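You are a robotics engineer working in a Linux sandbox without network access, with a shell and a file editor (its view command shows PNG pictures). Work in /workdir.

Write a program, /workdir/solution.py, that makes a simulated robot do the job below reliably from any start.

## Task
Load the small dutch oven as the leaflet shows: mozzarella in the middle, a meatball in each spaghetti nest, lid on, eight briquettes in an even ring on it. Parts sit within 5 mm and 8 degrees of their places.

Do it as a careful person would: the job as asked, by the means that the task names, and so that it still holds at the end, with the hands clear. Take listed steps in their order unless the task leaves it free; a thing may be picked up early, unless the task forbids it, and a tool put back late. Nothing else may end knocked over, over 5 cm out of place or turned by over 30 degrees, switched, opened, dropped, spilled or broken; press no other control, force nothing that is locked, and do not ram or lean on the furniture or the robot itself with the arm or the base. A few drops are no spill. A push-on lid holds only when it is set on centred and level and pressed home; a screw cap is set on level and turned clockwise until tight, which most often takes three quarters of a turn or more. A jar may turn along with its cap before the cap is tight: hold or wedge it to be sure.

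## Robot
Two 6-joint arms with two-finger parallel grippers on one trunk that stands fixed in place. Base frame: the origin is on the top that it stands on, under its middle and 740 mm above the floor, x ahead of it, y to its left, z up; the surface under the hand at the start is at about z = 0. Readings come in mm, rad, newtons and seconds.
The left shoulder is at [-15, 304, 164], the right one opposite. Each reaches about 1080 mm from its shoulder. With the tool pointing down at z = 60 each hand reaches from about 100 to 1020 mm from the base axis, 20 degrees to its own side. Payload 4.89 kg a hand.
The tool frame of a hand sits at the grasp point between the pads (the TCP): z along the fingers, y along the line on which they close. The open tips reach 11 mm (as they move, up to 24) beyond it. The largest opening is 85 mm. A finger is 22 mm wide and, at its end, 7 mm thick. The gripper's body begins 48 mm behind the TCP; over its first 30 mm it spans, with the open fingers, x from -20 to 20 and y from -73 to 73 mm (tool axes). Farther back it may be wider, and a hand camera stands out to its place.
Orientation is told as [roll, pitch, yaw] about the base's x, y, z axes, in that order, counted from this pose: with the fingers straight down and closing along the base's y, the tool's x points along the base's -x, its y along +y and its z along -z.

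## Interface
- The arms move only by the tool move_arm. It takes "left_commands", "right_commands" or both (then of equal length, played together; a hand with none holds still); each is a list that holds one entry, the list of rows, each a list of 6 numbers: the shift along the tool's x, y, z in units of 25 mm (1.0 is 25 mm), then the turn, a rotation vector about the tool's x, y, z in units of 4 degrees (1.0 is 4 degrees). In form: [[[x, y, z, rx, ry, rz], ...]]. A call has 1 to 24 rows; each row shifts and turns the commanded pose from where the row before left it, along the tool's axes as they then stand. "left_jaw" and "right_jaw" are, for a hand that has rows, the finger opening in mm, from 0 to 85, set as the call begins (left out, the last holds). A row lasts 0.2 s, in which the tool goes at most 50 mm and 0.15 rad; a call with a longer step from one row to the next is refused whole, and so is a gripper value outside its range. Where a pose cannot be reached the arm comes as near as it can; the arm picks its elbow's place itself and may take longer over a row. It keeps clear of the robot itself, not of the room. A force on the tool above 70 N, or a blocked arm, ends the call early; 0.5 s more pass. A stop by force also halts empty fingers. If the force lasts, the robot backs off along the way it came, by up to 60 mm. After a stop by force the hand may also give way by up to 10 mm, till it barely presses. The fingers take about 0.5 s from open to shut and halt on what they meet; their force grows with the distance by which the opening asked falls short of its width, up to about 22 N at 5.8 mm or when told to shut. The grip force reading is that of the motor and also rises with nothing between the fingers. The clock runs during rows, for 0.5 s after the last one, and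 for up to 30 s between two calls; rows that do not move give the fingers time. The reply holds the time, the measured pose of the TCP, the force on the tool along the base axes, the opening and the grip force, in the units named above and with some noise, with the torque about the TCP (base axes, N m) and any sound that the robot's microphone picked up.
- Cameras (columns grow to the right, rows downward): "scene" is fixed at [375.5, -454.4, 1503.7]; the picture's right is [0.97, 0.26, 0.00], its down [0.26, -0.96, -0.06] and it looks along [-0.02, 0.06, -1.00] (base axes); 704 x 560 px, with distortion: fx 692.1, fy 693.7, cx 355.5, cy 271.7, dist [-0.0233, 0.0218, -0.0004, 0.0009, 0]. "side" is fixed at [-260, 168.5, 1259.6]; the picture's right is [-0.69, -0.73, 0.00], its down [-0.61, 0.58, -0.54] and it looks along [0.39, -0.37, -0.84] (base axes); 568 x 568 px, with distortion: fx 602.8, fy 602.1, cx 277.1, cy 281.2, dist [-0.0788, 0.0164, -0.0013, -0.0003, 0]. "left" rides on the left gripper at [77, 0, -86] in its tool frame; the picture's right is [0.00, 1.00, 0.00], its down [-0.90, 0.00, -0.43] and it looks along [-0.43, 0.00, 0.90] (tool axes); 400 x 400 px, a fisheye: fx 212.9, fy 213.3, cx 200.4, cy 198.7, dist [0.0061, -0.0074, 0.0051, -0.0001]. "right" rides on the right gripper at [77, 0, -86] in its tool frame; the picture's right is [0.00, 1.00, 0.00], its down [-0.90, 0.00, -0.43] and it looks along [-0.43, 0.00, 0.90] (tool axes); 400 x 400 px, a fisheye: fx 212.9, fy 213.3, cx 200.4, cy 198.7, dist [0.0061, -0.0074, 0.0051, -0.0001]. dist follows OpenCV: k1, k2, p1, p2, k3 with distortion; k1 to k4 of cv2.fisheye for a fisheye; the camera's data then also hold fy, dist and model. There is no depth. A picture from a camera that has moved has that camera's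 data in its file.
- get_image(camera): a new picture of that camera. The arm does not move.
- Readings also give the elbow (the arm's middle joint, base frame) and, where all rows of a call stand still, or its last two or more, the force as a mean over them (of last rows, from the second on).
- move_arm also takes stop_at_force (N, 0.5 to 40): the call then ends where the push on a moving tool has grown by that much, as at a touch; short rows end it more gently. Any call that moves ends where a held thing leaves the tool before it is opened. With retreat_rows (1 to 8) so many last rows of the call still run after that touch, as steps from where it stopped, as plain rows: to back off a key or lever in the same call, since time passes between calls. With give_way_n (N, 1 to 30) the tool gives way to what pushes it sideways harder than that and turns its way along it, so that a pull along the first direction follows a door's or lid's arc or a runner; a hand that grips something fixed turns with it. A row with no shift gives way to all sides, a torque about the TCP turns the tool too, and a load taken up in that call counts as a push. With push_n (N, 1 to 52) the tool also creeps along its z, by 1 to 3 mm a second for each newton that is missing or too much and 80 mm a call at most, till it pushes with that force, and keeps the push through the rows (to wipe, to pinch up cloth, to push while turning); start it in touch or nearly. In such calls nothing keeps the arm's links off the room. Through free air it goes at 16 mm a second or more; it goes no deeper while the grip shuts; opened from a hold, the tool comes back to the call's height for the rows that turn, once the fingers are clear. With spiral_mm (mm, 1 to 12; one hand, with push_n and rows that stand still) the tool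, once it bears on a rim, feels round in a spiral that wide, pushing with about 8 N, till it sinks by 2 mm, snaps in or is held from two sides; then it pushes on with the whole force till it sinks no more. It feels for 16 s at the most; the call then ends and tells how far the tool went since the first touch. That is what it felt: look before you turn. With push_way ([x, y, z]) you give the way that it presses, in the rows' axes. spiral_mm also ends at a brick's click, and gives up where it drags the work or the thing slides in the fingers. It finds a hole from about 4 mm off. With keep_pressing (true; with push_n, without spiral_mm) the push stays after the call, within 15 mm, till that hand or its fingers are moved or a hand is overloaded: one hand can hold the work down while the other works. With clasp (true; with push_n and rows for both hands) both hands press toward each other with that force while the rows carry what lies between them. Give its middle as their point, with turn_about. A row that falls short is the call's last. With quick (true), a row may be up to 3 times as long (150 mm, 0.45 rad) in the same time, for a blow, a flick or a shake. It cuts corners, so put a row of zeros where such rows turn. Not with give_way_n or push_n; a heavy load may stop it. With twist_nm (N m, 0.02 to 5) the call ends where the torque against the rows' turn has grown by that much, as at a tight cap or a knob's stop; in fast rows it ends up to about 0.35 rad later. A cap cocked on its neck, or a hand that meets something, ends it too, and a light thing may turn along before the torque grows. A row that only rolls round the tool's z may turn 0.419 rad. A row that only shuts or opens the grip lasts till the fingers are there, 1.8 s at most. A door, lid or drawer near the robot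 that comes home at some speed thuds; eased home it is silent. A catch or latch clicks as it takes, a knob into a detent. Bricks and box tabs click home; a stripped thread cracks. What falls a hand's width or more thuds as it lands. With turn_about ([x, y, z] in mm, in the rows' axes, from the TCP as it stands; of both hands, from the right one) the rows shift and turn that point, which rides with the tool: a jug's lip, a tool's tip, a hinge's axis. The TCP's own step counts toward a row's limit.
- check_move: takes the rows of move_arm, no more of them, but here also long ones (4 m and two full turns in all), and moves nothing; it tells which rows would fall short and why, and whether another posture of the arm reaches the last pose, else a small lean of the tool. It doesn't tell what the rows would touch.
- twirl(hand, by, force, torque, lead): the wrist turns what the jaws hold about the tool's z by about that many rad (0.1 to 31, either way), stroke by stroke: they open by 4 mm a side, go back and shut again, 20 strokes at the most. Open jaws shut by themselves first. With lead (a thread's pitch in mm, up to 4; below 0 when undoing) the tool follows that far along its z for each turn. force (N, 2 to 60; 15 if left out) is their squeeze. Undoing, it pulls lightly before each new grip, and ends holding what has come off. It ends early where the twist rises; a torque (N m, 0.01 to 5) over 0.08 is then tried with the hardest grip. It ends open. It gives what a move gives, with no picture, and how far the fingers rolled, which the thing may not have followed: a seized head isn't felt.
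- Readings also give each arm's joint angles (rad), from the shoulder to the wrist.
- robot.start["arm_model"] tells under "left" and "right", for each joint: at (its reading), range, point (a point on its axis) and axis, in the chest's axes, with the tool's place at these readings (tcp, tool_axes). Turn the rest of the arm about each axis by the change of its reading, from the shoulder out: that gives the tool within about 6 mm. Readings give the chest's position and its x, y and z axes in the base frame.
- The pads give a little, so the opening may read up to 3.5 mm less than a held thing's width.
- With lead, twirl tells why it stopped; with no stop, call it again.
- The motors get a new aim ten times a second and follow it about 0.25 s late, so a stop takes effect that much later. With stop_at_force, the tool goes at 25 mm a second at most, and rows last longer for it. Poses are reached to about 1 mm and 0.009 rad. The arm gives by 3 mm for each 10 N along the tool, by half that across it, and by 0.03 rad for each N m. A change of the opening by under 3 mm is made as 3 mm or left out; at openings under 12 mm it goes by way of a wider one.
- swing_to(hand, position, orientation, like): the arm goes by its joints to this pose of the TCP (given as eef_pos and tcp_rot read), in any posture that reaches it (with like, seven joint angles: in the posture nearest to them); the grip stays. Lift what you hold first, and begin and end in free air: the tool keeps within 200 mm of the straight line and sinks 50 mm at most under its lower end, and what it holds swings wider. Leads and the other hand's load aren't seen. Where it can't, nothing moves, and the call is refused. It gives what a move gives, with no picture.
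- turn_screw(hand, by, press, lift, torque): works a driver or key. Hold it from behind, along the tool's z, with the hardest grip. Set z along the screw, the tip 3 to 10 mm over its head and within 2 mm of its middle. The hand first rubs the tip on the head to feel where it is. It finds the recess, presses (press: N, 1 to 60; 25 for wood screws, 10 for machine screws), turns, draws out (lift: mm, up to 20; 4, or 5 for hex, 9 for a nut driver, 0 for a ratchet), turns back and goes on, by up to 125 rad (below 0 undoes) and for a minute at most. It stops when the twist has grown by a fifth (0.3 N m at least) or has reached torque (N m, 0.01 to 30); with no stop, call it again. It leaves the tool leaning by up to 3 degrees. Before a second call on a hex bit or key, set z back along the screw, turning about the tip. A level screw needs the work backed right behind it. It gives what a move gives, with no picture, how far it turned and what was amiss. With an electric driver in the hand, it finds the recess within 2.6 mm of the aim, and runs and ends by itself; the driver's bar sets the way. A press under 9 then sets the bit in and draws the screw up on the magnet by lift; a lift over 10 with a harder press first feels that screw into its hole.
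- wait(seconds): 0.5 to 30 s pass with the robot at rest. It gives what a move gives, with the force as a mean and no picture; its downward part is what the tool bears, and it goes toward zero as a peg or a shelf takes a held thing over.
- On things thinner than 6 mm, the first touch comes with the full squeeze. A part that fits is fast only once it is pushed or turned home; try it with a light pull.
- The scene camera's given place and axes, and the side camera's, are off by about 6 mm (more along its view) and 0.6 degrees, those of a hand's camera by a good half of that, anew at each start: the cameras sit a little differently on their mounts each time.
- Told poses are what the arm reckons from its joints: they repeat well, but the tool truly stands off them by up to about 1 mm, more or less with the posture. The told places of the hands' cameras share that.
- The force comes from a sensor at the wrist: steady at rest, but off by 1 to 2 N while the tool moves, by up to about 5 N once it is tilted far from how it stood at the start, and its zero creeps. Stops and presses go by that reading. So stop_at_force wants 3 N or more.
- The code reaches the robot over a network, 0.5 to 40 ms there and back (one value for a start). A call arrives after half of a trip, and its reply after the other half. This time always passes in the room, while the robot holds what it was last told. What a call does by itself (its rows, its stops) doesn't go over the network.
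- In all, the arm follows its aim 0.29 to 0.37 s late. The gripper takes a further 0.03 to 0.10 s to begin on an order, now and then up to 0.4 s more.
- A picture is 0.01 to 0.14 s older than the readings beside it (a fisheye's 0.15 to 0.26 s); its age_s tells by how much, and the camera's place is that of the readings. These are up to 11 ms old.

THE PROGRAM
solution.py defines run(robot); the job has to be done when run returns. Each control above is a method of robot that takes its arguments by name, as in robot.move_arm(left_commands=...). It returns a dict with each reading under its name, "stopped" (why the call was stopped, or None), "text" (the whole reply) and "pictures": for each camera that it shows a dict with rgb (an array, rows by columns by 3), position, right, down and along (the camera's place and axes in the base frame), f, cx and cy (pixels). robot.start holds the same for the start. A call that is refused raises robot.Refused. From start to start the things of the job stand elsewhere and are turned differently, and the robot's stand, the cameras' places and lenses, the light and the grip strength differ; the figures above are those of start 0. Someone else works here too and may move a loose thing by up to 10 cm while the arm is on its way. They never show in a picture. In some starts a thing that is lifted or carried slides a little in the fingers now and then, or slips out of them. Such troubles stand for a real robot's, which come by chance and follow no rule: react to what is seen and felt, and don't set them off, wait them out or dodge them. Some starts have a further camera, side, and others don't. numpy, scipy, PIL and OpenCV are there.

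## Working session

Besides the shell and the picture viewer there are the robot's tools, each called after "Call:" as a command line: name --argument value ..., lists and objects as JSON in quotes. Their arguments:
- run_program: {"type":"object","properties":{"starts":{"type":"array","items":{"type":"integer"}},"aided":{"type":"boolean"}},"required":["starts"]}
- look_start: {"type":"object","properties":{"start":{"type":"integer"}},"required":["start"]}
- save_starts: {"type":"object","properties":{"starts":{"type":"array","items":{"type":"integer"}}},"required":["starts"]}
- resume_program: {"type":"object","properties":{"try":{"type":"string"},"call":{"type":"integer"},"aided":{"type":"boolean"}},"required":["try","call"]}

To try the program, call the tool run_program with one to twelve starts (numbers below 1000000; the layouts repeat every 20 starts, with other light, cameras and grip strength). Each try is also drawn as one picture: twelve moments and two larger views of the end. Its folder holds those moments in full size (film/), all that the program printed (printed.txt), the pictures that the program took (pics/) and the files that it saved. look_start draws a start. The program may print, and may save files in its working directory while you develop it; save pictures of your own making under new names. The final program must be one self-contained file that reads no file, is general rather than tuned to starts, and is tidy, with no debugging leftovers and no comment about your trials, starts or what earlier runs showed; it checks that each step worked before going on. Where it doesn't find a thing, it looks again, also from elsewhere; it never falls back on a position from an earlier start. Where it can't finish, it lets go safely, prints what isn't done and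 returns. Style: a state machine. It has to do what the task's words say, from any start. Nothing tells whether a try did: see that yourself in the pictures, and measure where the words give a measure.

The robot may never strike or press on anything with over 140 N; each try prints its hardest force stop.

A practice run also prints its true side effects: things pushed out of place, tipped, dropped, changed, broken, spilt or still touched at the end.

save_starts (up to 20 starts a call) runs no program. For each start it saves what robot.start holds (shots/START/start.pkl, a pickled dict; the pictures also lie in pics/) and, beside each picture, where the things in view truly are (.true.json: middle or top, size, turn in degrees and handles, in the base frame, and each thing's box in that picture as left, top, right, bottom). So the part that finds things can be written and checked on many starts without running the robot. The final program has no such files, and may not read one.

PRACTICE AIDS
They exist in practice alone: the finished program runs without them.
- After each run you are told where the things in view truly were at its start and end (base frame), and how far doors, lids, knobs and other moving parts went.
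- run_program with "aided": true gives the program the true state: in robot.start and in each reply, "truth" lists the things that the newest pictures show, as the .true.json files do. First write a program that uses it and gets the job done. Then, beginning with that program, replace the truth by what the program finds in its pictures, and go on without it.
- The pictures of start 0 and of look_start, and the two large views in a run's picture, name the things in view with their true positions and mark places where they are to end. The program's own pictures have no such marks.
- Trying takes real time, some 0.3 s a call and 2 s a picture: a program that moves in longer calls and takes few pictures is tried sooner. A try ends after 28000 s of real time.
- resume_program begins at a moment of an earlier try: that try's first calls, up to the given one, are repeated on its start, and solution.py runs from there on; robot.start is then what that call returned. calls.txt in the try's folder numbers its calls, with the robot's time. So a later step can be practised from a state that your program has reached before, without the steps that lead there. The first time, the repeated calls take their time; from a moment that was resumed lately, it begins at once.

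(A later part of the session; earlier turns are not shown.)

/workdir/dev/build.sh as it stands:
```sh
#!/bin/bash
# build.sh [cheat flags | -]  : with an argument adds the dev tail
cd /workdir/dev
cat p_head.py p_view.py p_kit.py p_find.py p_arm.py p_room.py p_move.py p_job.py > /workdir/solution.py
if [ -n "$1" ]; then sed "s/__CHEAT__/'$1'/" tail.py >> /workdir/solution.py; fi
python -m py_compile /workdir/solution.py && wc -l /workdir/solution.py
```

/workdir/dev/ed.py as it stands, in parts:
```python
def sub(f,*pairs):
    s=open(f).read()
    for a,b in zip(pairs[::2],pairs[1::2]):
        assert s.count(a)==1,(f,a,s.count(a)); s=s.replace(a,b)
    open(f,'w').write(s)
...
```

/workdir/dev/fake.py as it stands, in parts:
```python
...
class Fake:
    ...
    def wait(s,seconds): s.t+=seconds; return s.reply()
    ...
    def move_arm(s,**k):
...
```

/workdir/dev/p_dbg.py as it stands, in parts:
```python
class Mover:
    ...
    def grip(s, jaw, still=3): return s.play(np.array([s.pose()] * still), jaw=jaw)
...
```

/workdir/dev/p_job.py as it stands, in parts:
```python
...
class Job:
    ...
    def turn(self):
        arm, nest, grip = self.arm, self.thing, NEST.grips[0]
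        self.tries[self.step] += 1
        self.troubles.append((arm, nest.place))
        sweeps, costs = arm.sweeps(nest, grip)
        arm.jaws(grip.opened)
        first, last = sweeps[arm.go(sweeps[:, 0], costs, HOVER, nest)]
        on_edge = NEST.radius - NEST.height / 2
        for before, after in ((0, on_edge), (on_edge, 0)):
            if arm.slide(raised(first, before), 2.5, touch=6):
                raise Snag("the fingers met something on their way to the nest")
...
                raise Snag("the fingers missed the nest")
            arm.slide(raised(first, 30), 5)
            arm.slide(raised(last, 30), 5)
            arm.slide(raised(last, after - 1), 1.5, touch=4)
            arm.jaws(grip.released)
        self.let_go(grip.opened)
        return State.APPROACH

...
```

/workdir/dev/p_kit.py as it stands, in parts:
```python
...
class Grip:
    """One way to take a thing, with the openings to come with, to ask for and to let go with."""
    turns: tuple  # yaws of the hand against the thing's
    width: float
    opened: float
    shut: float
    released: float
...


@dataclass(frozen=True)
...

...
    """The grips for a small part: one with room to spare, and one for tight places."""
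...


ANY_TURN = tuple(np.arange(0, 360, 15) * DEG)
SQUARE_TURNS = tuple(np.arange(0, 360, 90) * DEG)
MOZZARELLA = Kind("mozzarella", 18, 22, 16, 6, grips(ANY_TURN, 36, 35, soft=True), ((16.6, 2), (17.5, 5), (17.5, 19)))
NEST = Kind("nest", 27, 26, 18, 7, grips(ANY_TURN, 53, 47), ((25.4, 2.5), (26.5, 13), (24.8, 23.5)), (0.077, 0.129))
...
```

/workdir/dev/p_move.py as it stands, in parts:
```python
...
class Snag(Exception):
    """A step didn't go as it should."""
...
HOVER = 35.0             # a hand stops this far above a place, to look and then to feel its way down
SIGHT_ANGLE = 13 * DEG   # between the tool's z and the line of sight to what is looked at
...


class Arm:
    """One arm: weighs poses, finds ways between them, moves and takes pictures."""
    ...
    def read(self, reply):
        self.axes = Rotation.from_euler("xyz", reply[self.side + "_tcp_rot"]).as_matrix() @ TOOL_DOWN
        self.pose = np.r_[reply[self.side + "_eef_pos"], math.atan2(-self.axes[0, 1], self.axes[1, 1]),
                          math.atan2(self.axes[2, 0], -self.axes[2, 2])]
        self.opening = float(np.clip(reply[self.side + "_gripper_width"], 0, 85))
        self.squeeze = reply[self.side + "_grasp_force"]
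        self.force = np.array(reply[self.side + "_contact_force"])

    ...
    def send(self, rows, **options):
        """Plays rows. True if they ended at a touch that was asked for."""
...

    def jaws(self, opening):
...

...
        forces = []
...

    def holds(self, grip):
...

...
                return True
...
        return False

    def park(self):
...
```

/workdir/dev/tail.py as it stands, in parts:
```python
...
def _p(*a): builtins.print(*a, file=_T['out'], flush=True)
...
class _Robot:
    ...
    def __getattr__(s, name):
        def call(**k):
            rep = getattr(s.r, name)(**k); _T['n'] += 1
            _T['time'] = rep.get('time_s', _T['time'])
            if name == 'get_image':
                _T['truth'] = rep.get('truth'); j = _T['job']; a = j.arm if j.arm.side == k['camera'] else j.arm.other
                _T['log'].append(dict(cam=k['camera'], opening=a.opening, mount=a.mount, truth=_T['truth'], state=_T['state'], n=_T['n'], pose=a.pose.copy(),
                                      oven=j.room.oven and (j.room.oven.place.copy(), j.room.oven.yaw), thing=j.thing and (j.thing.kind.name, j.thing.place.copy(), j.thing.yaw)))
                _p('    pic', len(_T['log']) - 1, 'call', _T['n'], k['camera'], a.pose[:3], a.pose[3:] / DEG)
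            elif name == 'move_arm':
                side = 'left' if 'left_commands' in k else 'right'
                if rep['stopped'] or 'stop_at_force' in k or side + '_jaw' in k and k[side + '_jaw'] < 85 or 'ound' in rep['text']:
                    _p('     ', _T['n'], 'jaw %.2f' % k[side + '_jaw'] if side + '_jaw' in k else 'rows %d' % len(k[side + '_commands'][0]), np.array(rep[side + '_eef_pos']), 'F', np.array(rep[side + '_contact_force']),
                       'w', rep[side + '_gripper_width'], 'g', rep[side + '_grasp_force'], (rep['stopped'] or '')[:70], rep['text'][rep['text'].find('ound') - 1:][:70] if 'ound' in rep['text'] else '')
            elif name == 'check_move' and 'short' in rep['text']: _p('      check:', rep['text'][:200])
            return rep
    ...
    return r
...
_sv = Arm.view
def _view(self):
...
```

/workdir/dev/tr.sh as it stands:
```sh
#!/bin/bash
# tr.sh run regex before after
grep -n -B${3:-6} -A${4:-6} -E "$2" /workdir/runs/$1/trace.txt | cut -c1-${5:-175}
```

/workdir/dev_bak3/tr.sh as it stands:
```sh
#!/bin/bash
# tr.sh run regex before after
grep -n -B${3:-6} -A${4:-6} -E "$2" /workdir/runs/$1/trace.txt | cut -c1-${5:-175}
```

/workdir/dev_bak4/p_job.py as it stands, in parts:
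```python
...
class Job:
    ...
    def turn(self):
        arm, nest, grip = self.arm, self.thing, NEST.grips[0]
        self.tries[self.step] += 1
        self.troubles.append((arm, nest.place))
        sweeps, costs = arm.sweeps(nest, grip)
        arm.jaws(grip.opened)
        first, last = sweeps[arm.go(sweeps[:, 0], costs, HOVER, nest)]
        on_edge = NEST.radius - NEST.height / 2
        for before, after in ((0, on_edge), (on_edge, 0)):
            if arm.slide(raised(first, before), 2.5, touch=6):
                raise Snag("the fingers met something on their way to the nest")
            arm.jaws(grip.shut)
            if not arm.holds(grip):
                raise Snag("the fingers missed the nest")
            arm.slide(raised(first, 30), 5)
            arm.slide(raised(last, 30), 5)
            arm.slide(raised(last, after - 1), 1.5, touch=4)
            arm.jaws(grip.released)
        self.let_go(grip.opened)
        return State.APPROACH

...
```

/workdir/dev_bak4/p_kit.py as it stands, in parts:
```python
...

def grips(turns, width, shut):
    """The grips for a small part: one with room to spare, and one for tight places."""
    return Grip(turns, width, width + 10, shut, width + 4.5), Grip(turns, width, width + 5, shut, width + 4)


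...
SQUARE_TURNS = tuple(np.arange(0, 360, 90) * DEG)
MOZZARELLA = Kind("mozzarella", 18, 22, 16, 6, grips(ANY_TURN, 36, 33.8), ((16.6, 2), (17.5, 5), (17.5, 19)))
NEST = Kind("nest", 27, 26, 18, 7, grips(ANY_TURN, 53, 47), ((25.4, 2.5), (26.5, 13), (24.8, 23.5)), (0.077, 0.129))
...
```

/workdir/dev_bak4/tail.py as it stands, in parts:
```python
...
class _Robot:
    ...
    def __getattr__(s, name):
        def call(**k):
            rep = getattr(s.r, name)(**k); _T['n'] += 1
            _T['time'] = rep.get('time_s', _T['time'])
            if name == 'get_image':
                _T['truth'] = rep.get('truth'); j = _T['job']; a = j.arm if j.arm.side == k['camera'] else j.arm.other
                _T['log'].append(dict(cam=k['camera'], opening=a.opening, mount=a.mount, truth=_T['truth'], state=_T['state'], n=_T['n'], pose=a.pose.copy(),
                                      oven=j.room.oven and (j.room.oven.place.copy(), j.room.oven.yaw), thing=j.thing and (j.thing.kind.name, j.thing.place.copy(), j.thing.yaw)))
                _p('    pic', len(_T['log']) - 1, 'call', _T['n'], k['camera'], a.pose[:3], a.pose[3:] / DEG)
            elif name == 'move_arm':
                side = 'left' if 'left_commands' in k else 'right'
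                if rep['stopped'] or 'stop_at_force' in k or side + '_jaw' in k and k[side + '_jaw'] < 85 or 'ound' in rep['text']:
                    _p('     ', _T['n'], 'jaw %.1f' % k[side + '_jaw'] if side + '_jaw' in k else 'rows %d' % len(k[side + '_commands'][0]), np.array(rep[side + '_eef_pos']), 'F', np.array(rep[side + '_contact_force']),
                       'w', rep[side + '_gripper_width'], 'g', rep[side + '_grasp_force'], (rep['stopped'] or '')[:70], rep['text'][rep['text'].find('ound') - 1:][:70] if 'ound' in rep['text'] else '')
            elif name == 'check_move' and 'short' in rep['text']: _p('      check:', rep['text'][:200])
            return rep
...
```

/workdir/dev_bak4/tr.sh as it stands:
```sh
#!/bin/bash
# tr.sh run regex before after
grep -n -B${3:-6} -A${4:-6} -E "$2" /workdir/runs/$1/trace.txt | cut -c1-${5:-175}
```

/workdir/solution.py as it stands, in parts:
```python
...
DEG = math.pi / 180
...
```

```bash
cd /workdir/dev; cat ed.py
python - <<'E'
from ed import *
sub('p_kit.py','''    released: float

''','''    released: float
    soft: bool = False  # the thing dents, so the opening to ask for is only where the feeling begins

''','''def grips(turns, width, shut):
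    """The grips for a small part: one with room to spare, and one for tight places."""
    return Grip(turns, width, width + 10, shut, width + 4.5), Grip(turns, width, width + 5, shut, width + 4)
''','''def grips(turns, width, shut, soft=False):
    """The grips for a small part: one with room to spare, and one for tight places."""
    return (Grip(turns, width, width + 10, shut, width + 4.5, soft),
            Grip(turns, width, width + 5, shut, width + 4, soft))
''','grips(ANY_TURN, 36, 33.8)','grips(ANY_TURN, 36, 35, soft=True)')
sub('p_move.py','''    def jaws(self, opening):
        self.send([[0.0] * 6] * 4, **{self.side + "_jaw": float(opening)})

    def holds(self, grip):
        return self.squeeze > 0.7 and abs(self.opening - grip.width) < 5
''','''    def jaws(self, opening):
        self.read(self.robot.move_arm(**{self.side + "_commands": [[[0.0] * 6] * 4], self.side + "_jaw": float(opening)}))

    def mean_squeeze(self):
        forces = []
        for _ in range(3):
            self.read(self.robot.wait(seconds=0.5))
            forces.append(self.squeeze)
        return np.mean(forces)

    def holds(self, grip):
        return (self.squeeze > 3 or self.mean_squeeze() > 0.3) and abs(self.opening - grip.width) < 5

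    def shut_on(self, grip):
        """Shuts the jaws; true if they hold the thing. On a soft one they shut in short strokes,
        each a little further than the last, till the pads just bear."""
        if not grip.soft:
            self.jaws(grip.shut)
            return self.holds(grip)
        asked = grip.shut
        while asked > grip.width - 5:
            if abs(self.opening - asked - STROKE) > 3:
                self.jaws(asked + STROKE)
            self.jaws(asked)
            force = self.mean_squeeze()
            if force > LIGHT_GRIP:
                return True
            asked -= 0.05 if force > 0.3 else 0.2
        return False
''','''SIGHT_ANGLE = 13 * DEG   # between the tool's z and the line of sight to what is looked at
''','''SIGHT_ANGLE = 13 * DEG   # between the tool's z and the line of sight to what is looked at
STROKE = 4.5             # of the jaws on a soft thing: short, but more than the least they can make
LIGHT_GRIP = 0.75        # newtons
''')
sub('p_job.py','''            arm.jaws(grip.shut)
            if not arm.holds(grip):
                raise Snag("the fingers missed the nest")''','''            if not arm.shut_on(grip):
                raise Snag("the fingers missed the nest")''','''        arm.jaws(grip.shut)
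        if not arm.holds(grip):
            raise Snag(f"the fingers missed''','''        if not arm.shut_on(grip):
            raise Snag(f"the fingers missed''')
E
python - <<'E'
s=open('/workdir/dev/tail.py').read()
s=s.replace("_sv = Arm.view","""_ms = Arm.mean_squeeze
def _ms2(self):
    f = _ms(self); _p('        mean squeeze %.2f w %.1f' % (f, self.opening)); return f
Arm.mean_squeeze = _ms2
_sv = Arm.view""")
s=s.replace("'jaw %.1f' %","'jaw %.2f' %")
open('/workdir/dev/tail.py','w').write(s)
E
./build.sh -; python -c "import ast;ast.parse(open('/workdir/solution.py').read())"; wc -l ../solution.py
```

```text
def sub(f,*pairs):
    s=open(f).read()
    for a,b in zip(pairs[::2],pairs[1::2]):
        assert s.count(a)==1,(f,a,s.count(a)); s=s.replace(a,b)
    open(f,'w').write(s)
def between(f,a,b):
    s=open(f).read(); i=s.index(a); return s[i:s.index(b,i)]
1702 /workdir/solution.py
1702 ../solution.py
```

Call:
run_program --starts '[41,45,46,51,53,60,62,63,68,69]' --aided true

```text
start 41: the program ran to its end; ended at 698 s after 416 calls; force stops 0; side effects: none; picture: runs/025_start41/film.png
truly, at the start (base frame, mm): small oven lid middle [321.0, -518.0, 26.0], turned 98.0 degrees; mozzarella piece middle [195.0, 145.0, 15.0], turned 92.0 degrees; spaghetti nest middle [265.0, 139.0, 17.0], turned -88.0 degrees; frozen meatball middle [197.0, 85.0, 18.0], turned -88.0 degrees; spaghetti nest middle [269.0, 58.0, 17.0], turned -18.0 degrees; frozen meatball middle [200.0, 25.0, 18.0], turned 12.0 degrees; spaghetti nest middle [272.0, -24.0, 17.0], turned 52.0 degrees; frozen meatball middle [203.0, -35.0, 18.0], turned 112.0 degrees; quick-light briquette middle [479.0, 157.0, 17.0], turned -99.0 degrees; quick-light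 briquette middle [467.0, 90.0, 17.0], turned -95.0 degrees; quick-light briquette middle [456.0, 23.0, 17.0], turned -102.0 degrees; quick-light briquette middle [444.0, -44.0, 17.0], turned -104.0 degrees; quick-light briquette middle [546.0, 145.0, 17.0], turned -106.0 degrees; quick-light briquette middle [534.0, 78.0, 17.0], turned -106.0 degrees; quick-light briquette middle [523.0, 11.0, 17.0], turned -101.0 degrees; quick-light briquette middle [511.0, -56.0, 17.0], turned -106.0 degrees
truly, at the end (base frame, mm): small oven lid middle [324.0, -251.0, 124.0], turned 90.0 degrees; mozzarella piece middle [326.0, -250.0, 44.0], turned 122.0 degrees; spaghetti nest middle [299.0, -294.0, 46.0], turned -42.0 degrees; frozen meatball middle [300.0, -292.0, 58.0], turned 95.0 degrees; spaghetti nest middle [299.0, -205.0, 46.0], turned -2.0 degrees; frozen meatball middle [299.0, -205.0, 58.0], turned -38.0 degrees; spaghetti nest middle [377.0, -250.0, 46.0], turned -68.0 degrees; frozen meatball middle [375.0, -251.0, 58.0], turned 67.0 degrees; quick-light briquette middle [396.0, -250.0, 123.0], turned -90.0 degrees; quick-light briquette middle [375.0, -299.0, 123.0], turned -135.0 degrees; quick-light briquette middle [324.0, -320.0, 123.0], turned 90.0 degrees; quick-light briquette middle [254.0, -251.0, 123.0], turned -90.0 degrees; quick-light briquette middle [375.0, -200.0, 123.0], turned -45.0 degrees; quick-light briquette middle [326.0, -178.0, 123.0], turned 0.0 degrees; quick-light briquette middle [274.0, -199.0, 123.0], turned -135.0 degrees; quick-light briquette middle [274.0, -300.0, 123.0], turned 135.0 degrees
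pick: the lid isn't where it was
The oven is loaded.
time 698 calls 416 pics 77 cpu 45 snags 1 retries {7: 2} repeats []

start 45: the program ran to its end; ended at 755 s after 461 calls; force stops 0; side effects: none; picture: runs/025_start45/film.png
truly, at the start (base frame, mm): small oven lid middle [268.0, -320.0, 26.0], turned -87.0 degrees; mozzarella piece middle [220.0, 406.0, 15.0], turned 77.0 degrees; spaghetti nest middle [286.0, 382.0, 17.0], turned -103.0 degrees; frozen meatball middle [206.0, 347.0, 18.0], turned -103.0 degrees; spaghetti nest middle [267.0, 302.0, 17.0], turned -33.0 degrees; frozen meatball middle [192.0, 289.0, 18.0], turned -3.0 degrees; spaghetti nest middle [249.0, 222.0, 17.0], turned 37.0 degrees; frozen meatball middle [179.0, 230.0, 18.0], turned 97.0 degrees; quick-light briquette middle [441.0, 418.0, 17.0], turned -93.0 degrees; quick-light briquette middle [437.0, 351.0, 17.0], turned -88.0 degrees; quick-light briquette middle [432.0, 283.0, 17.0], turned -95.0 degrees; quick-light briquette middle [428.0, 215.0, 17.0], turned -98.0 degrees; quick-light briquette middle [509.0, 414.0, 17.0], turned -100.0 degrees; quick-light briquette middle [505.0, 346.0, 17.0], turned -100.0 degrees; quick-light briquette middle [500.0, 278.0, 17.0], turned -95.0 degrees; quick-light briquette middle [496.0, 211.0, 17.0], turned -100.0 degrees
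truly, at the end (base frame, mm): small oven lid middle [326.0, 1.0, 124.0], turned -90.0 degrees; mozzarella piece middle [325.0, 0.0, 44.0], turned 32.0 degrees; spaghetti nest middle [297.0, -46.0, 46.0], turned -43.0 degrees; spaghetti nest middle [299.0, 45.0, 46.0], turned -64.0 degrees; frozen meatball middle [381.0, 2.0, 59.0], turned -4.0 degrees; spaghetti nest middle [378.0, 2.0, 46.0], turned 67.0 degrees; frozen meatball middle [298.0, 45.0, 58.0], turned 96.0 degrees; quick-light briquette middle [327.0, 74.0, 123.0], turned 0.0 degrees; quick-light briquette middle [376.0, -49.0, 123.0], turned 45.0 degrees; quick-light briquette middle [276.0, 53.0, 123.0], turned 45.0 degrees; quick-light briquette middle [326.0, -68.0, 123.0], turned 90.0 degrees; quick-light briquette middle [376.0, 52.0, 123.0], turned -134.0 degrees; quick-light briquette middle [396.0, 2.0, 123.0], turned -180.0 degrees; quick-light briquette middle [275.0, -48.0, 123.0], turned 135.0 degrees; quick-light briquette middle [254.0, 3.0, 123.0], turned -180.0 degrees; grooved post middle [468.0, 636.0, 74.0], turned -90.0 degrees
pick: the meatball isn't where it was
place: stopped in row 6 (right hand): the held thing left the tool; the commanded pose is now the measured one
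The oven is loaded.
time 755 calls 461 pics 83 cpu 57 snags 2 retries {4: 2, 7: 2} repeats []

start 46: the program ran to its end; ended at 741 s after 444 calls; force stops 0; side effects: none; picture: runs/025_start46/film.png
truly, at the start (base frame, mm): small oven lid middle [236.0, -814.0, 26.0], turned 116.0 degrees; mozzarella piece middle [167.0, -115.0, 15.0], turned 106.0 degrees; spaghetti nest middle [237.0, -104.0, 17.0], turned -74.0 degrees; frozen meatball middle [184.0, -173.0, 18.0], turned -74.0 degrees; spaghetti nest middle [259.0, -183.0, 17.0], turned -4.0 degrees; frozen meatball middle [200.0, -231.0, 18.0], turned 26.0 degrees; spaghetti nest middle [281.0, -262.0, 17.0], turned 66.0 degrees; frozen meatball middle [216.0, -288.0, 18.0], turned 126.0 degrees; quick-light briquette middle [418.0, -85.0, 17.0], turned -89.0 degrees; quick-light briquette middle [418.0, -153.0, 17.0], turned -85.0 degrees; quick-light briquette middle [418.0, -221.0, 17.0], turned -92.0 degrees; quick-light briquette middle [417.0, -289.0, 17.0], turned -95.0 degrees; quick-light briquette middle [486.0, -85.0, 17.0], turned -97.0 degrees; quick-light briquette middle [486.0, -153.0, 17.0], turned -96.0 degrees; quick-light briquette middle [486.0, -221.0, 17.0], turned -91.0 degrees; quick-light briquette middle [485.0, -289.0, 17.0], turned -97.0 degrees
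truly, at the end (base frame, mm): small oven lid middle [326.0, -501.0, 124.0], turned 91.0 degrees; mozzarella piece middle [326.0, -502.0, 44.0], turned 30.0 degrees; spaghetti nest middle [299.0, -545.0, 46.0], turned 17.0 degrees; frozen meatball middle [301.0, -545.0, 58.0], turned -170.0 degrees; spaghetti nest middle [298.0, -456.0, 46.0], turned 171.0 degrees; frozen meatball middle [296.0, -455.0, 58.0], turned -31.0 degrees; spaghetti nest middle [378.0, -501.0, 46.0], turned 22.0 degrees; frozen meatball middle [378.0, -500.0, 59.0], turned 1.0 degrees; quick-light briquette middle [397.0, -500.0, 123.0], turned -90.0 degrees; quick-light briquette middle [274.0, -451.0, 123.0], turned 45.0 degrees; quick-light briquette middle [376.0, -551.0, 123.0], turned 136.0 degrees; quick-light briquette middle [325.0, -572.0, 123.0], turned -180.0 degrees; quick-light briquette middle [376.0, -451.0, 123.0], turned 135.0 degrees; quick-light briquette middle [254.0, -501.0, 123.0], turned 91.0 degrees; quick-light briquette middle [325.0, -431.0, 123.0], turned 90.0 degrees; quick-light briquette middle [276.0, -551.0, 123.0], turned -135.0 degrees
pick: stopped in row 5 (right hand): the held thing left the tool; the commanded pose is now the measured one
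The oven is loaded.
time 741 calls 444 pics 79 cpu 49 snags 1 retries {2: 2} repeats []

start 51: the program ran to its end; ended at 698 s after 413 calls; force stops 0; side effects: none; picture: runs/025_start51/film.png
truly, at the start (base frame, mm): small oven lid middle [226.0, -663.0, 26.0], turned 171.0 degrees; mozzarella piece middle [182.0, 16.0, 15.0], turned 95.0 degrees; spaghetti nest middle [252.0, 14.0, 17.0], turned -85.0 degrees; frozen meatball middle [187.0, -44.0, 18.0], turned -85.0 degrees; spaghetti nest middle [260.0, -68.0, 17.0], turned -15.0 degrees; frozen meatball middle [193.0, -104.0, 18.0], turned 15.0 degrees; spaghetti nest middle [267.0, -149.0, 17.0], turned 55.0 degrees; frozen meatball middle [198.0, -164.0, 18.0], turned 115.0 degrees; quick-light briquette middle [482.0, 57.0, 17.0], turned -103.0 degrees; quick-light briquette middle [466.0, -9.0, 17.0], turned -98.0 degrees; quick-light briquette middle [450.0, -75.0, 17.0], turned -105.0 degrees; quick-light briquette middle [434.0, -141.0, 17.0], turned -108.0 degrees; quick-light briquette middle [548.0, 41.0, 17.0], turned -110.0 degrees; quick-light briquette middle [532.0, -25.0, 17.0], turned -109.0 degrees; quick-light briquette middle [516.0, -91.0, 17.0], turned -104.0 degrees; quick-light briquette middle [501.0, -157.0, 17.0], turned -110.0 degrees
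truly, at the end (base frame, mm): small oven lid middle [326.0, -349.0, 124.0], turned 89.0 degrees; mozzarella piece middle [326.0, -350.0, 44.0], turned 51.0 degrees; spaghetti nest middle [299.0, -396.0, 46.0], turned 141.0 degrees; frozen meatball middle [299.0, -395.0, 58.0], turned -131.0 degrees; spaghetti nest middle [299.0, -305.0, 46.0], turned 30.0 degrees; frozen meatball middle [296.0, -305.0, 59.0], turned -11.0 degrees; spaghetti nest middle [377.0, -349.0, 46.0], turned -34.0 degrees; frozen meatball middle [379.0, -350.0, 58.0], turned 80.0 degrees; quick-light briquette middle [399.0, -349.0, 123.0], turned -89.0 degrees; quick-light briquette middle [376.0, -400.0, 123.0], turned -135.0 degrees; quick-light briquette middle [325.0, -421.0, 123.0], turned 0.0 degrees; quick-light briquette middle [275.0, -299.0, 123.0], turned -135.0 degrees; quick-light briquette middle [376.0, -299.0, 123.0], turned 136.0 degrees; quick-light briquette middle [325.0, -279.0, 123.0], turned -180.0 degrees; quick-light briquette middle [254.0, -349.0, 123.0], turned 90.0 degrees; quick-light briquette middle [275.0, -400.0, 123.0], turned -135.0 degrees
The oven is loaded.
time 698 calls 413 pics 72 cpu 47 snags 0 retries {} repeats []

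start 53: the program ran to its end; ended at 724 s after 439 calls; force stops 0; side effects: none; picture: runs/025_start53/film.png
truly, at the start (base frame, mm): small oven lid middle [347.0, -392.0, 26.0], turned 15.0 degrees; mozzarella piece middle [175.0, 284.0, 15.0], turned 80.0 degrees; spaghetti nest middle [243.0, 263.0, 17.0], turned -100.0 degrees; frozen meatball middle [164.0, 225.0, 18.0], turned -100.0 degrees; spaghetti nest middle [228.0, 183.0, 17.0], turned -30.0 degrees; frozen meatball middle [154.0, 166.0, 18.0], turned 0.0 degrees; spaghetti nest middle [213.0, 102.0, 17.0], turned 40.0 degrees; frozen meatball middle [143.0, 107.0, 18.0], turned 100.0 degrees; quick-light briquette middle [463.0, 310.0, 17.0], turned -97.0 degrees; quick-light briquette middle [454.0, 242.0, 17.0], turned -93.0 degrees; quick-light briquette middle [444.0, 175.0, 17.0], turned -100.0 degrees; quick-light briquette middle [434.0, 108.0, 17.0], turned -103.0 degrees; quick-light briquette middle [531.0, 300.0, 17.0], turned -105.0 degrees; quick-light briquette middle [521.0, 233.0, 17.0], turned -104.0 degrees; quick-light briquette middle [511.0, 166.0, 17.0], turned -99.0 degrees; quick-light briquette middle [502.0, 98.0, 17.0], turned -105.0 degrees
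truly, at the end (base frame, mm): small oven lid middle [325.0, -100.0, 124.0], turned 90.0 degrees; mozzarella piece middle [325.0, -100.0, 44.0], turned 65.0 degrees; spaghetti nest middle [299.0, -146.0, 46.0], turned -11.0 degrees; frozen meatball middle [298.0, -144.0, 58.0], turned -73.0 degrees; spaghetti nest middle [299.0, -55.0, 46.0], turned -76.0 degrees; frozen meatball middle [376.0, -102.0, 58.0], turned 12.0 degrees; spaghetti nest middle [378.0, -100.0, 46.0], turned 99.0 degrees; frozen meatball middle [303.0, -55.0, 59.0], turned 85.0 degrees; quick-light briquette middle [396.0, -100.0, 123.0], turned -1.0 degrees; quick-light briquette middle [274.0, -51.0, 123.0], turned 45.0 degrees; quick-light briquette middle [325.0, -172.0, 123.0], turned 180.0 degrees; quick-light briquette middle [253.0, -100.0, 123.0], turned -90.0 degrees; quick-light briquette middle [375.0, -50.0, 123.0], turned 45.0 degrees; quick-light briquette middle [325.0, -29.0, 123.0], turned -180.0 degrees; quick-light briquette middle [376.0, -152.0, 123.0], turned -45.0 degrees; quick-light briquette middle [275.0, -150.0, 123.0], turned 135.0 degrees
pick: the meatball isn't where it was
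The oven is loaded.
time 724 calls 439 pics 80 cpu 56 snags 1 retries {4: 2} repeats []

start 60: the program ran to its end; ended at 714 s after 434 calls; force stops 0; side effects: none; picture: runs/025_start60/film.png
truly, at the start (base frame, mm): small oven lid middle [244.0, -683.0, 26.0], turned 104.0 degrees; mozzarella piece middle [240.0, -7.0, 15.0], turned 65.0 degrees; spaghetti nest middle [300.0, -44.0, 17.0], turned -115.0 degrees; frozen meatball middle [214.0, -61.0, 18.0], turned -115.0 degrees; spaghetti nest middle [265.0, -118.0, 17.0], turned -45.0 degrees; frozen meatball middle [188.0, -116.0, 18.0], turned -15.0 degrees; spaghetti nest middle [230.0, -193.0, 17.0], turned 25.0 degrees; frozen meatball middle [163.0, -170.0, 18.0], turned 85.0 degrees; quick-light briquette middle [436.0, -4.0, 17.0], turned -83.0 degrees; quick-light briquette middle [443.0, -72.0, 17.0], turned -79.0 degrees; quick-light briquette middle [450.0, -140.0, 17.0], turned -86.0 degrees; quick-light briquette middle [457.0, -207.0, 17.0], turned -89.0 degrees; quick-light briquette middle [504.0, 3.0, 17.0], turned -91.0 degrees; quick-light briquette middle [511.0, -65.0, 17.0], turned -90.0 degrees; quick-light briquette middle [517.0, -133.0, 17.0], turned -85.0 degrees; quick-light briquette middle [524.0, -200.0, 17.0], turned -91.0 degrees
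truly, at the end (base frame, mm): small oven lid middle [327.0, -401.0, 124.0], turned 90.0 degrees; mozzarella piece middle [325.0, -401.0, 44.0], turned 49.0 degrees; spaghetti nest middle [301.0, -444.0, 46.0], turned 140.0 degrees; frozen meatball middle [302.0, -445.0, 58.0], turned -133.0 degrees; spaghetti nest middle [299.0, -356.0, 46.0], turned 28.0 degrees; frozen meatball middle [300.0, -357.0, 58.0], turned -15.0 degrees; spaghetti nest middle [377.0, -401.0, 46.0], turned 11.0 degrees; frozen meatball middle [379.0, -402.0, 59.0], turned 33.0 degrees; quick-light briquette middle [255.0, -403.0, 123.0], turned 1.0 degrees; quick-light briquette middle [326.0, -330.0, 123.0], turned -90.0 degrees; quick-light briquette middle [277.0, -351.0, 123.0], turned 135.0 degrees; quick-light briquette middle [275.0, -453.0, 123.0], turned 44.0 degrees; quick-light briquette middle [378.0, -351.0, 123.0], turned 135.0 degrees; quick-light briquette middle [397.0, -401.0, 123.0], turned -90.0 degrees; quick-light briquette middle [377.0, -451.0, 123.0], turned -136.0 degrees; quick-light briquette middle [326.0, -473.0, 123.0], turned 90.0 degrees
The oven is loaded.
time 714 calls 434 pics 79 cpu 53 snags 0 retries {10: 2} repeats []

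start 62: the program ran to its end; ended at 694 s after 408 calls; force stops 0; side effects: none; picture: runs/025_start62/film.png
truly, at the start (base frame, mm): small oven lid middle [259.0, -828.0, 26.0], turned 150.0 degrees; mozzarella piece middle [225.0, -105.0, 15.0], turned 74.0 degrees; spaghetti nest middle [290.0, -132.0, 17.0], turned -106.0 degrees; frozen meatball middle [208.0, -163.0, 18.0], turned -106.0 degrees; spaghetti nest middle [268.0, -211.0, 17.0], turned -36.0 degrees; frozen meatball middle [192.0, -221.0, 18.0], turned -6.0 degrees; spaghetti nest middle [246.0, -290.0, 17.0], turned 34.0 degrees; frozen meatball middle [176.0, -279.0, 18.0], turned 94.0 degrees; quick-light briquette middle [439.0, -105.0, 17.0], turned -96.0 degrees; quick-light briquette middle [431.0, -173.0, 17.0], turned -92.0 degrees; quick-light briquette middle [422.0, -240.0, 17.0], turned -99.0 degrees; quick-light briquette middle [413.0, -307.0, 17.0], turned -102.0 degrees; quick-light briquette middle [507.0, -114.0, 17.0], turned -104.0 degrees; quick-light briquette middle [498.0, -181.0, 17.0], turned -103.0 degrees; quick-light briquette middle [489.0, -249.0, 17.0], turned -98.0 degrees; quick-light briquette middle [481.0, -316.0, 17.0], turned -104.0 degrees
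truly, at the end (base frame, mm): small oven lid middle [324.0, -499.0, 124.0], turned -89.0 degrees; mozzarella piece middle [324.0, -501.0, 44.0], turned 30.0 degrees; spaghetti nest middle [298.0, -544.0, 46.0], turned 16.0 degrees; frozen meatball middle [297.0, -455.0, 58.0], turned -153.0 degrees; spaghetti nest middle [298.0, -456.0, 46.0], turned 174.0 degrees; frozen meatball middle [375.0, -500.0, 58.0], turned -82.0 degrees; spaghetti nest middle [376.0, -501.0, 46.0], turned -11.0 degrees; frozen meatball middle [301.0, -546.0, 58.0], turned 6.0 degrees; quick-light briquette middle [395.0, -500.0, 123.0], turned -180.0 degrees; quick-light briquette middle [252.0, -499.0, 123.0], turned -90.0 degrees; quick-light briquette middle [272.0, -450.0, 123.0], turned -44.0 degrees; quick-light briquette middle [273.0, -550.0, 123.0], turned -135.0 degrees; quick-light briquette middle [374.0, -451.0, 123.0], turned -134.0 degrees; quick-light briquette middle [323.0, -429.0, 123.0], turned -180.0 degrees; quick-light briquette middle [374.0, -551.0, 123.0], turned 135.0 degrees; quick-light briquette middle [324.0, -573.0, 123.0], turned 90.0 degrees
The oven is loaded.
time 694 calls 408 pics 71 cpu 45 snags 0 retries {} repeats []

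start 63: the program ran to its end; ended at 686 s after 399 calls; force stops 0; side effects: none; picture: runs/025_start63/film.png
truly, at the start (base frame, mm): small oven lid middle [257.0, -683.0, 26.0], turned 159.0 degrees; mozzarella piece middle [177.0, -33.0, 15.0], turned 100.0 degrees; spaghetti nest middle [247.0, -29.0, 17.0], turned -80.0 degrees; frozen meatball middle [187.0, -92.0, 18.0], turned -80.0 degrees; spaghetti nest middle [261.0, -110.0, 17.0], turned -10.0 degrees; frozen meatball middle [197.0, -152.0, 18.0], turned 20.0 degrees; spaghetti nest middle [275.0, -191.0, 17.0], turned 60.0 degrees; frozen meatball middle [208.0, -211.0, 18.0], turned 120.0 degrees; quick-light briquette middle [399.0, -5.0, 17.0], turned -85.0 degrees; quick-light briquette middle [404.0, -73.0, 17.0], turned -81.0 degrees; quick-light briquette middle [409.0, -141.0, 17.0], turned -88.0 degrees; quick-light briquette middle [414.0, -208.0, 17.0], turned -90.0 degrees; quick-light briquette middle [467.0, 0.0, 17.0], turned -92.0 degrees; quick-light briquette middle [472.0, -68.0, 17.0], turned -92.0 degrees; quick-light briquette middle [477.0, -136.0, 17.0], turned -87.0 degrees; quick-light briquette middle [482.0, -203.0, 17.0], turned -92.0 degrees
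truly, at the end (base frame, mm): small oven lid middle [325.0, -401.0, 124.0], turned 90.0 degrees; mozzarella piece middle [326.0, -401.0, 44.0], turned 144.0 degrees; spaghetti nest middle [299.0, -446.0, 46.0], turned 146.0 degrees; frozen meatball middle [302.0, -444.0, 59.0], turned -180.0 degrees; spaghetti nest middle [300.0, -355.0, 46.0], turned 5.0 degrees; frozen meatball middle [299.0, -357.0, 58.0], turned -9.0 degrees; spaghetti nest middle [377.0, -400.0, 46.0], turned 16.0 degrees; frozen meatball middle [379.0, -401.0, 58.0], turned 64.0 degrees; quick-light briquette middle [396.0, -401.0, 123.0], turned -180.0 degrees; quick-light briquette middle [253.0, -401.0, 123.0], turned -1.0 degrees; quick-light briquette middle [274.0, -351.0, 123.0], turned 136.0 degrees; quick-light briquette middle [324.0, -473.0, 123.0], turned 180.0 degrees; quick-light briquette middle [377.0, -352.0, 123.0], turned -135.0 degrees; quick-light briquette middle [326.0, -330.0, 123.0], turned 90.0 degrees; quick-light briquette middle [376.0, -451.0, 123.0], turned -135.0 degrees; quick-light briquette middle [275.0, -450.0, 123.0], turned 135.0 degrees
The oven is loaded.
time 686 calls 399 pics 70 cpu 43 snags 0 retries {} repeats []

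start 68: the program ran to its end; ended at 678 s after 399 calls; force stops 0; side effects: none; picture: runs/025_start68/film.png
truly, at the start (base frame, mm): small oven lid middle [219.0, -809.0, 26.0], turned 97.0 degrees; mozzarella piece middle [231.0, -93.0, 15.0], turned 88.0 degrees; spaghetti nest middle [301.0, -104.0, 17.0], turned -92.0 degrees; frozen meatball middle [229.0, -153.0, 18.0], turned -92.0 degrees; spaghetti nest middle [298.0, -186.0, 17.0], turned -22.0 degrees; frozen meatball middle [226.0, -213.0, 18.0], turned 8.0 degrees; spaghetti nest middle [294.0, -268.0, 17.0], turned 48.0 degrees; frozen meatball middle [224.0, -273.0, 18.0], turned 108.0 degrees; quick-light briquette middle [496.0, -118.0, 17.0], turned -88.0 degrees; quick-light briquette middle [497.0, -186.0, 17.0], turned -84.0 degrees; quick-light briquette middle [498.0, -254.0, 17.0], turned -91.0 degrees; quick-light briquette middle [499.0, -322.0, 17.0], turned -94.0 degrees; quick-light briquette middle [564.0, -117.0, 17.0], turned -96.0 degrees; quick-light briquette middle [565.0, -185.0, 17.0], turned -95.0 degrees; quick-light briquette middle [566.0, -253.0, 17.0], turned -90.0 degrees; quick-light briquette middle [567.0, -321.0, 17.0], turned -96.0 degrees
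truly, at the end (base frame, mm): small oven lid middle [326.0, -501.0, 124.0], turned 90.0 degrees; mozzarella piece middle [324.0, -500.0, 44.0], turned 29.0 degrees; spaghetti nest middle [300.0, -546.0, 46.0], turned 27.0 degrees; frozen meatball middle [300.0, -545.0, 58.0], turned -165.0 degrees; spaghetti nest middle [300.0, -456.0, 46.0], turned -38.0 degrees; frozen meatball middle [298.0, -457.0, 58.0], turned -35.0 degrees; spaghetti nest middle [378.0, -500.0, 46.0], turned 19.0 degrees; frozen meatball middle [379.0, -502.0, 58.0], turned 3.0 degrees; quick-light briquette middle [398.0, -500.0, 123.0], turned -90.0 degrees; quick-light briquette middle [255.0, -502.0, 123.0], turned 90.0 degrees; quick-light briquette middle [378.0, -551.0, 123.0], turned -135.0 degrees; quick-light briquette middle [277.0, -551.0, 123.0], turned -135.0 degrees; quick-light briquette middle [377.0, -450.0, 123.0], turned 135.0 degrees; quick-light briquette middle [276.0, -453.0, 123.0], turned 45.0 degrees; quick-light briquette middle [326.0, -430.0, 123.0], turned -90.0 degrees; quick-light briquette middle [326.0, -572.0, 123.0], turned 180.0 degrees
The oven is loaded.
time 678 calls 399 pics 69 cpu 41 snags 0 retries {} repeats []

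start 69: the program ran to its end; ended at 704 s after 421 calls; force stops 0; side effects: none; picture: runs/025_start69/film.png
truly, at the start (base frame, mm): small oven lid middle [286.0, -589.0, 26.0], turned 145.0 degrees; mozzarella piece middle [113.0, 114.0, 15.0], turned 107.0 degrees; spaghetti nest middle [182.0, 126.0, 17.0], turned -73.0 degrees; frozen meatball middle [130.0, 56.0, 18.0], turned -73.0 degrees; spaghetti nest middle [206.0, 48.0, 17.0], turned -3.0 degrees; frozen meatball middle [148.0, -1.0, 18.0], turned 27.0 degrees; spaghetti nest middle [230.0, -31.0, 17.0], turned 67.0 degrees; frozen meatball middle [165.0, -59.0, 18.0], turned 127.0 degrees; quick-light briquette middle [357.0, 138.0, 17.0], turned -90.0 degrees; quick-light briquette middle [357.0, 70.0, 17.0], turned -85.0 degrees; quick-light briquette middle [356.0, 2.0, 17.0], turned -93.0 degrees; quick-light briquette middle [355.0, -66.0, 17.0], turned -95.0 degrees; quick-light briquette middle [425.0, 137.0, 17.0], turned -97.0 degrees; quick-light briquette middle [425.0, 69.0, 17.0], turned -97.0 degrees; quick-light briquette middle [424.0, 1.0, 17.0], turned -92.0 degrees; quick-light briquette middle [423.0, -67.0, 17.0], turned -97.0 degrees
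truly, at the end (base frame, mm): small oven lid middle [275.0, -251.0, 124.0], turned 90.0 degrees; mozzarella piece middle [274.0, -251.0, 44.0], turned 166.0 degrees; spaghetti nest middle [248.0, -294.0, 46.0], turned 2.0 degrees; frozen meatball middle [248.0, -296.0, 59.0], turned -34.0 degrees; spaghetti nest middle [248.0, -205.0, 46.0], turned 9.0 degrees; frozen meatball middle [247.0, -205.0, 58.0], turned -4.0 degrees; spaghetti nest middle [326.0, -251.0, 46.0], turned -38.0 degrees; frozen meatball middle [326.0, -251.0, 58.0], turned 131.0 degrees; quick-light briquette middle [347.0, -251.0, 123.0], turned -90.0 degrees; quick-light briquette middle [274.0, -322.0, 123.0], turned 0.0 degrees; quick-light briquette middle [223.0, -200.0, 123.0], turned 45.0 degrees; quick-light briquette middle [225.0, -301.0, 123.0], turned -45.0 degrees; quick-light briquette middle [325.0, -199.0, 123.0], turned 136.0 degrees; quick-light briquette middle [274.0, -179.0, 123.0], turned 91.0 degrees; quick-light briquette middle [324.0, -301.0, 123.0], turned 45.0 degrees; quick-light briquette middle [203.0, -251.0, 123.0], turned 90.0 degrees
The oven is loaded.
time 704 calls 421 pics 71 cpu 43 snags 0 retries {} repeats []
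```

```bash
cd /workdir; for r in runs/025_start*; do echo -n "$(basename $r): "; grep -A1 -E "jaw 3[45]\.[0-9]+ " $r/trace.txt | awk '/jaw/{a=$3} /mean squeeze/{printf "%s>%s ",a,$3}' ; grep -E "mean squeeze" $r/trace.txt | tail -1; done; dev/tr.sh 025_start45 "left the tool" 12 22 150
```

```text
025_start41: 35.00>0.97         mean squeeze 1.10 w 35.5
025_start45: 35.00>0.60 34.95>1.57         mean squeeze 1.53 w 35.2
025_start46: 35.00>0.73 34.95>0.43 34.90>0.07 34.70>1.37         mean squeeze 1.50 w 35.2
025_start51: 35.00>0.83         mean squeeze 0.90 w 35.5
025_start53: 35.00>0.47 34.95>0.17 34.75>1.33         mean squeeze 1.10 w 35.1
025_start60: 35.00>1.23         mean squeeze 1.23 w 35.5
025_start62: 35.00>0.70 34.95>0.23 34.75>0.23 34.55>1.63         mean squeeze 1.53 w 34.8
025_start63: 35.00>0.93         mean squeeze 1.03 w 35.5
025_start68: 35.00>0.63 34.95>0.17 34.75>1.47         mean squeeze 1.57 w 35.2
025_start69: 35.00>0.70 34.95>0.30 34.75>1.37         mean squeeze 1.47 w 35.2
218-APPROACH t=369 call=226 left lid
219-    pic 43 call 232 right [ 321.8 -332.9  154.5] [-15.   13.1]
220-   thing [ 268.1 -318.8    0. ] q1.00 err [0.1 1.2 0. ] y1
221-PICK t=381 call=232 right lid
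222-      233 jaw 34.00 [ 321.9 -332.9  154.5] F [-0.4  0.4 -0.6] w 33.6 g 0.1  
223-    pic 44 call 236 right [ 267.7 -315.5   88.1] [93.9 21.1]
224-   lid fit (array([ 268.2, -318.9,    0. ]), 0.0, np.float64(94.5)) [([268.0, -320.0, 26.0], 0, -87.0)]
225-      237 rows 4 [ 267.9 -315.4   74. ] F [0.6 0.1 0.1] w 33.6 g 0.1  
226-      238 rows 10 [ 268.  -315.4   53.6] F [-0.3  0.2  0.5] w 33.6 g 0.0  
227-      239 jaw 0.00 [ 267.8 -316.    53.6] F [ 0.8 -0.5  0.7] w 14.0 g 27.7  
228-   thing [ 268.2 -318.9    0. ] q1.00 err [0.2 1.1 0. ] y1
229-PLACE t=396 call=240 right lid
230:      242 rows 21 [ 280.1 -301.7  172. ] F [0.4 0.4 0. ] w 0.0 g 23.1 stopped in row 6 (right hand): the held thing left the tool; the comma 
231:   SNAG stopped in row 6 (right hand): the held thing left the tool; the commanded pose is now the measured one
232-RECOVER t=398 call=242 right lid
233-      244 jaw 5.00 [ 280.1 -301.7  172. ] F [0.5 0.3 0.1] w 6.0 g 0.0  
234-    pic 45 call 249 right [ 266.2 -248.1  229.2] [105.  13.]
235-   known {'briq': 2, 'mozz': 1, 'nest': 3, 'meat': 3, 'lid': 1}
236-INSPECT t=406 call=249 right lid
237-    pic 46 call 252 right [276.7  27.5 147.3] [150.   13.3]
238-   oven [325.3   0.8   0. ] 0.0 done 7 cpu 0.5
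239-      mozz off goal [-0.5  0.6  0. ]  q1.00 err [-0.2  1.5  0.4] 
240-      nest off goal [-2.   0.1  0. ]  q0.92 err [0.2 1.6 0.4] 
241-      nest off goal [-0.2 -0.7  0. ]  q1.00 err [-0.1  0.4  0.4] 
242-      nest off goal [0.3 1.5 0. ]  q0.93 err [-0.1  0.4  0.4] 
243-      meat off goal [-0.1  0.6  0. ]  q1.00 err [0.1 0.2 0.9] 
244-      meat off goal [2.5 0.1 0. ]  q0.97 err [-0.6  0.4  8.9] TILT41 
245-      meat off goal [-0.8  0.9  0. ]  q1.00 err [0.1 1.3 0.9] 
246-APPROACH t=410 call=252 right lid
247-    pic 47 call 256 right [ 326.3 -334.   153. ] [-14.8  13. ]
248-   thing [ 272.  -319.5    0. ] q1.00 err [-0.   1.5  0. ] y1
249-PICK t=417 call=256 right lid
250-      257 jaw 34.00 [ 326.3 -334.   152.9] F [-0.2  0.2 -0.8] w 33.6 g 0.2  
251-    pic 48 call 260 right [ 271.6 -317.1   88.6] [95.1 21.2]
252-   lid fit (array([ 272.1, -319.5,    0. ]), 0.0, np.float64(94.5)) [([272.0, -321.0, 26.0], 0, -86.0)]
253-      261 rows 4 [ 272.  -316.1   74.6] F [ 0.4 -0.1  1.2] w 33.6 g 0.2  
```

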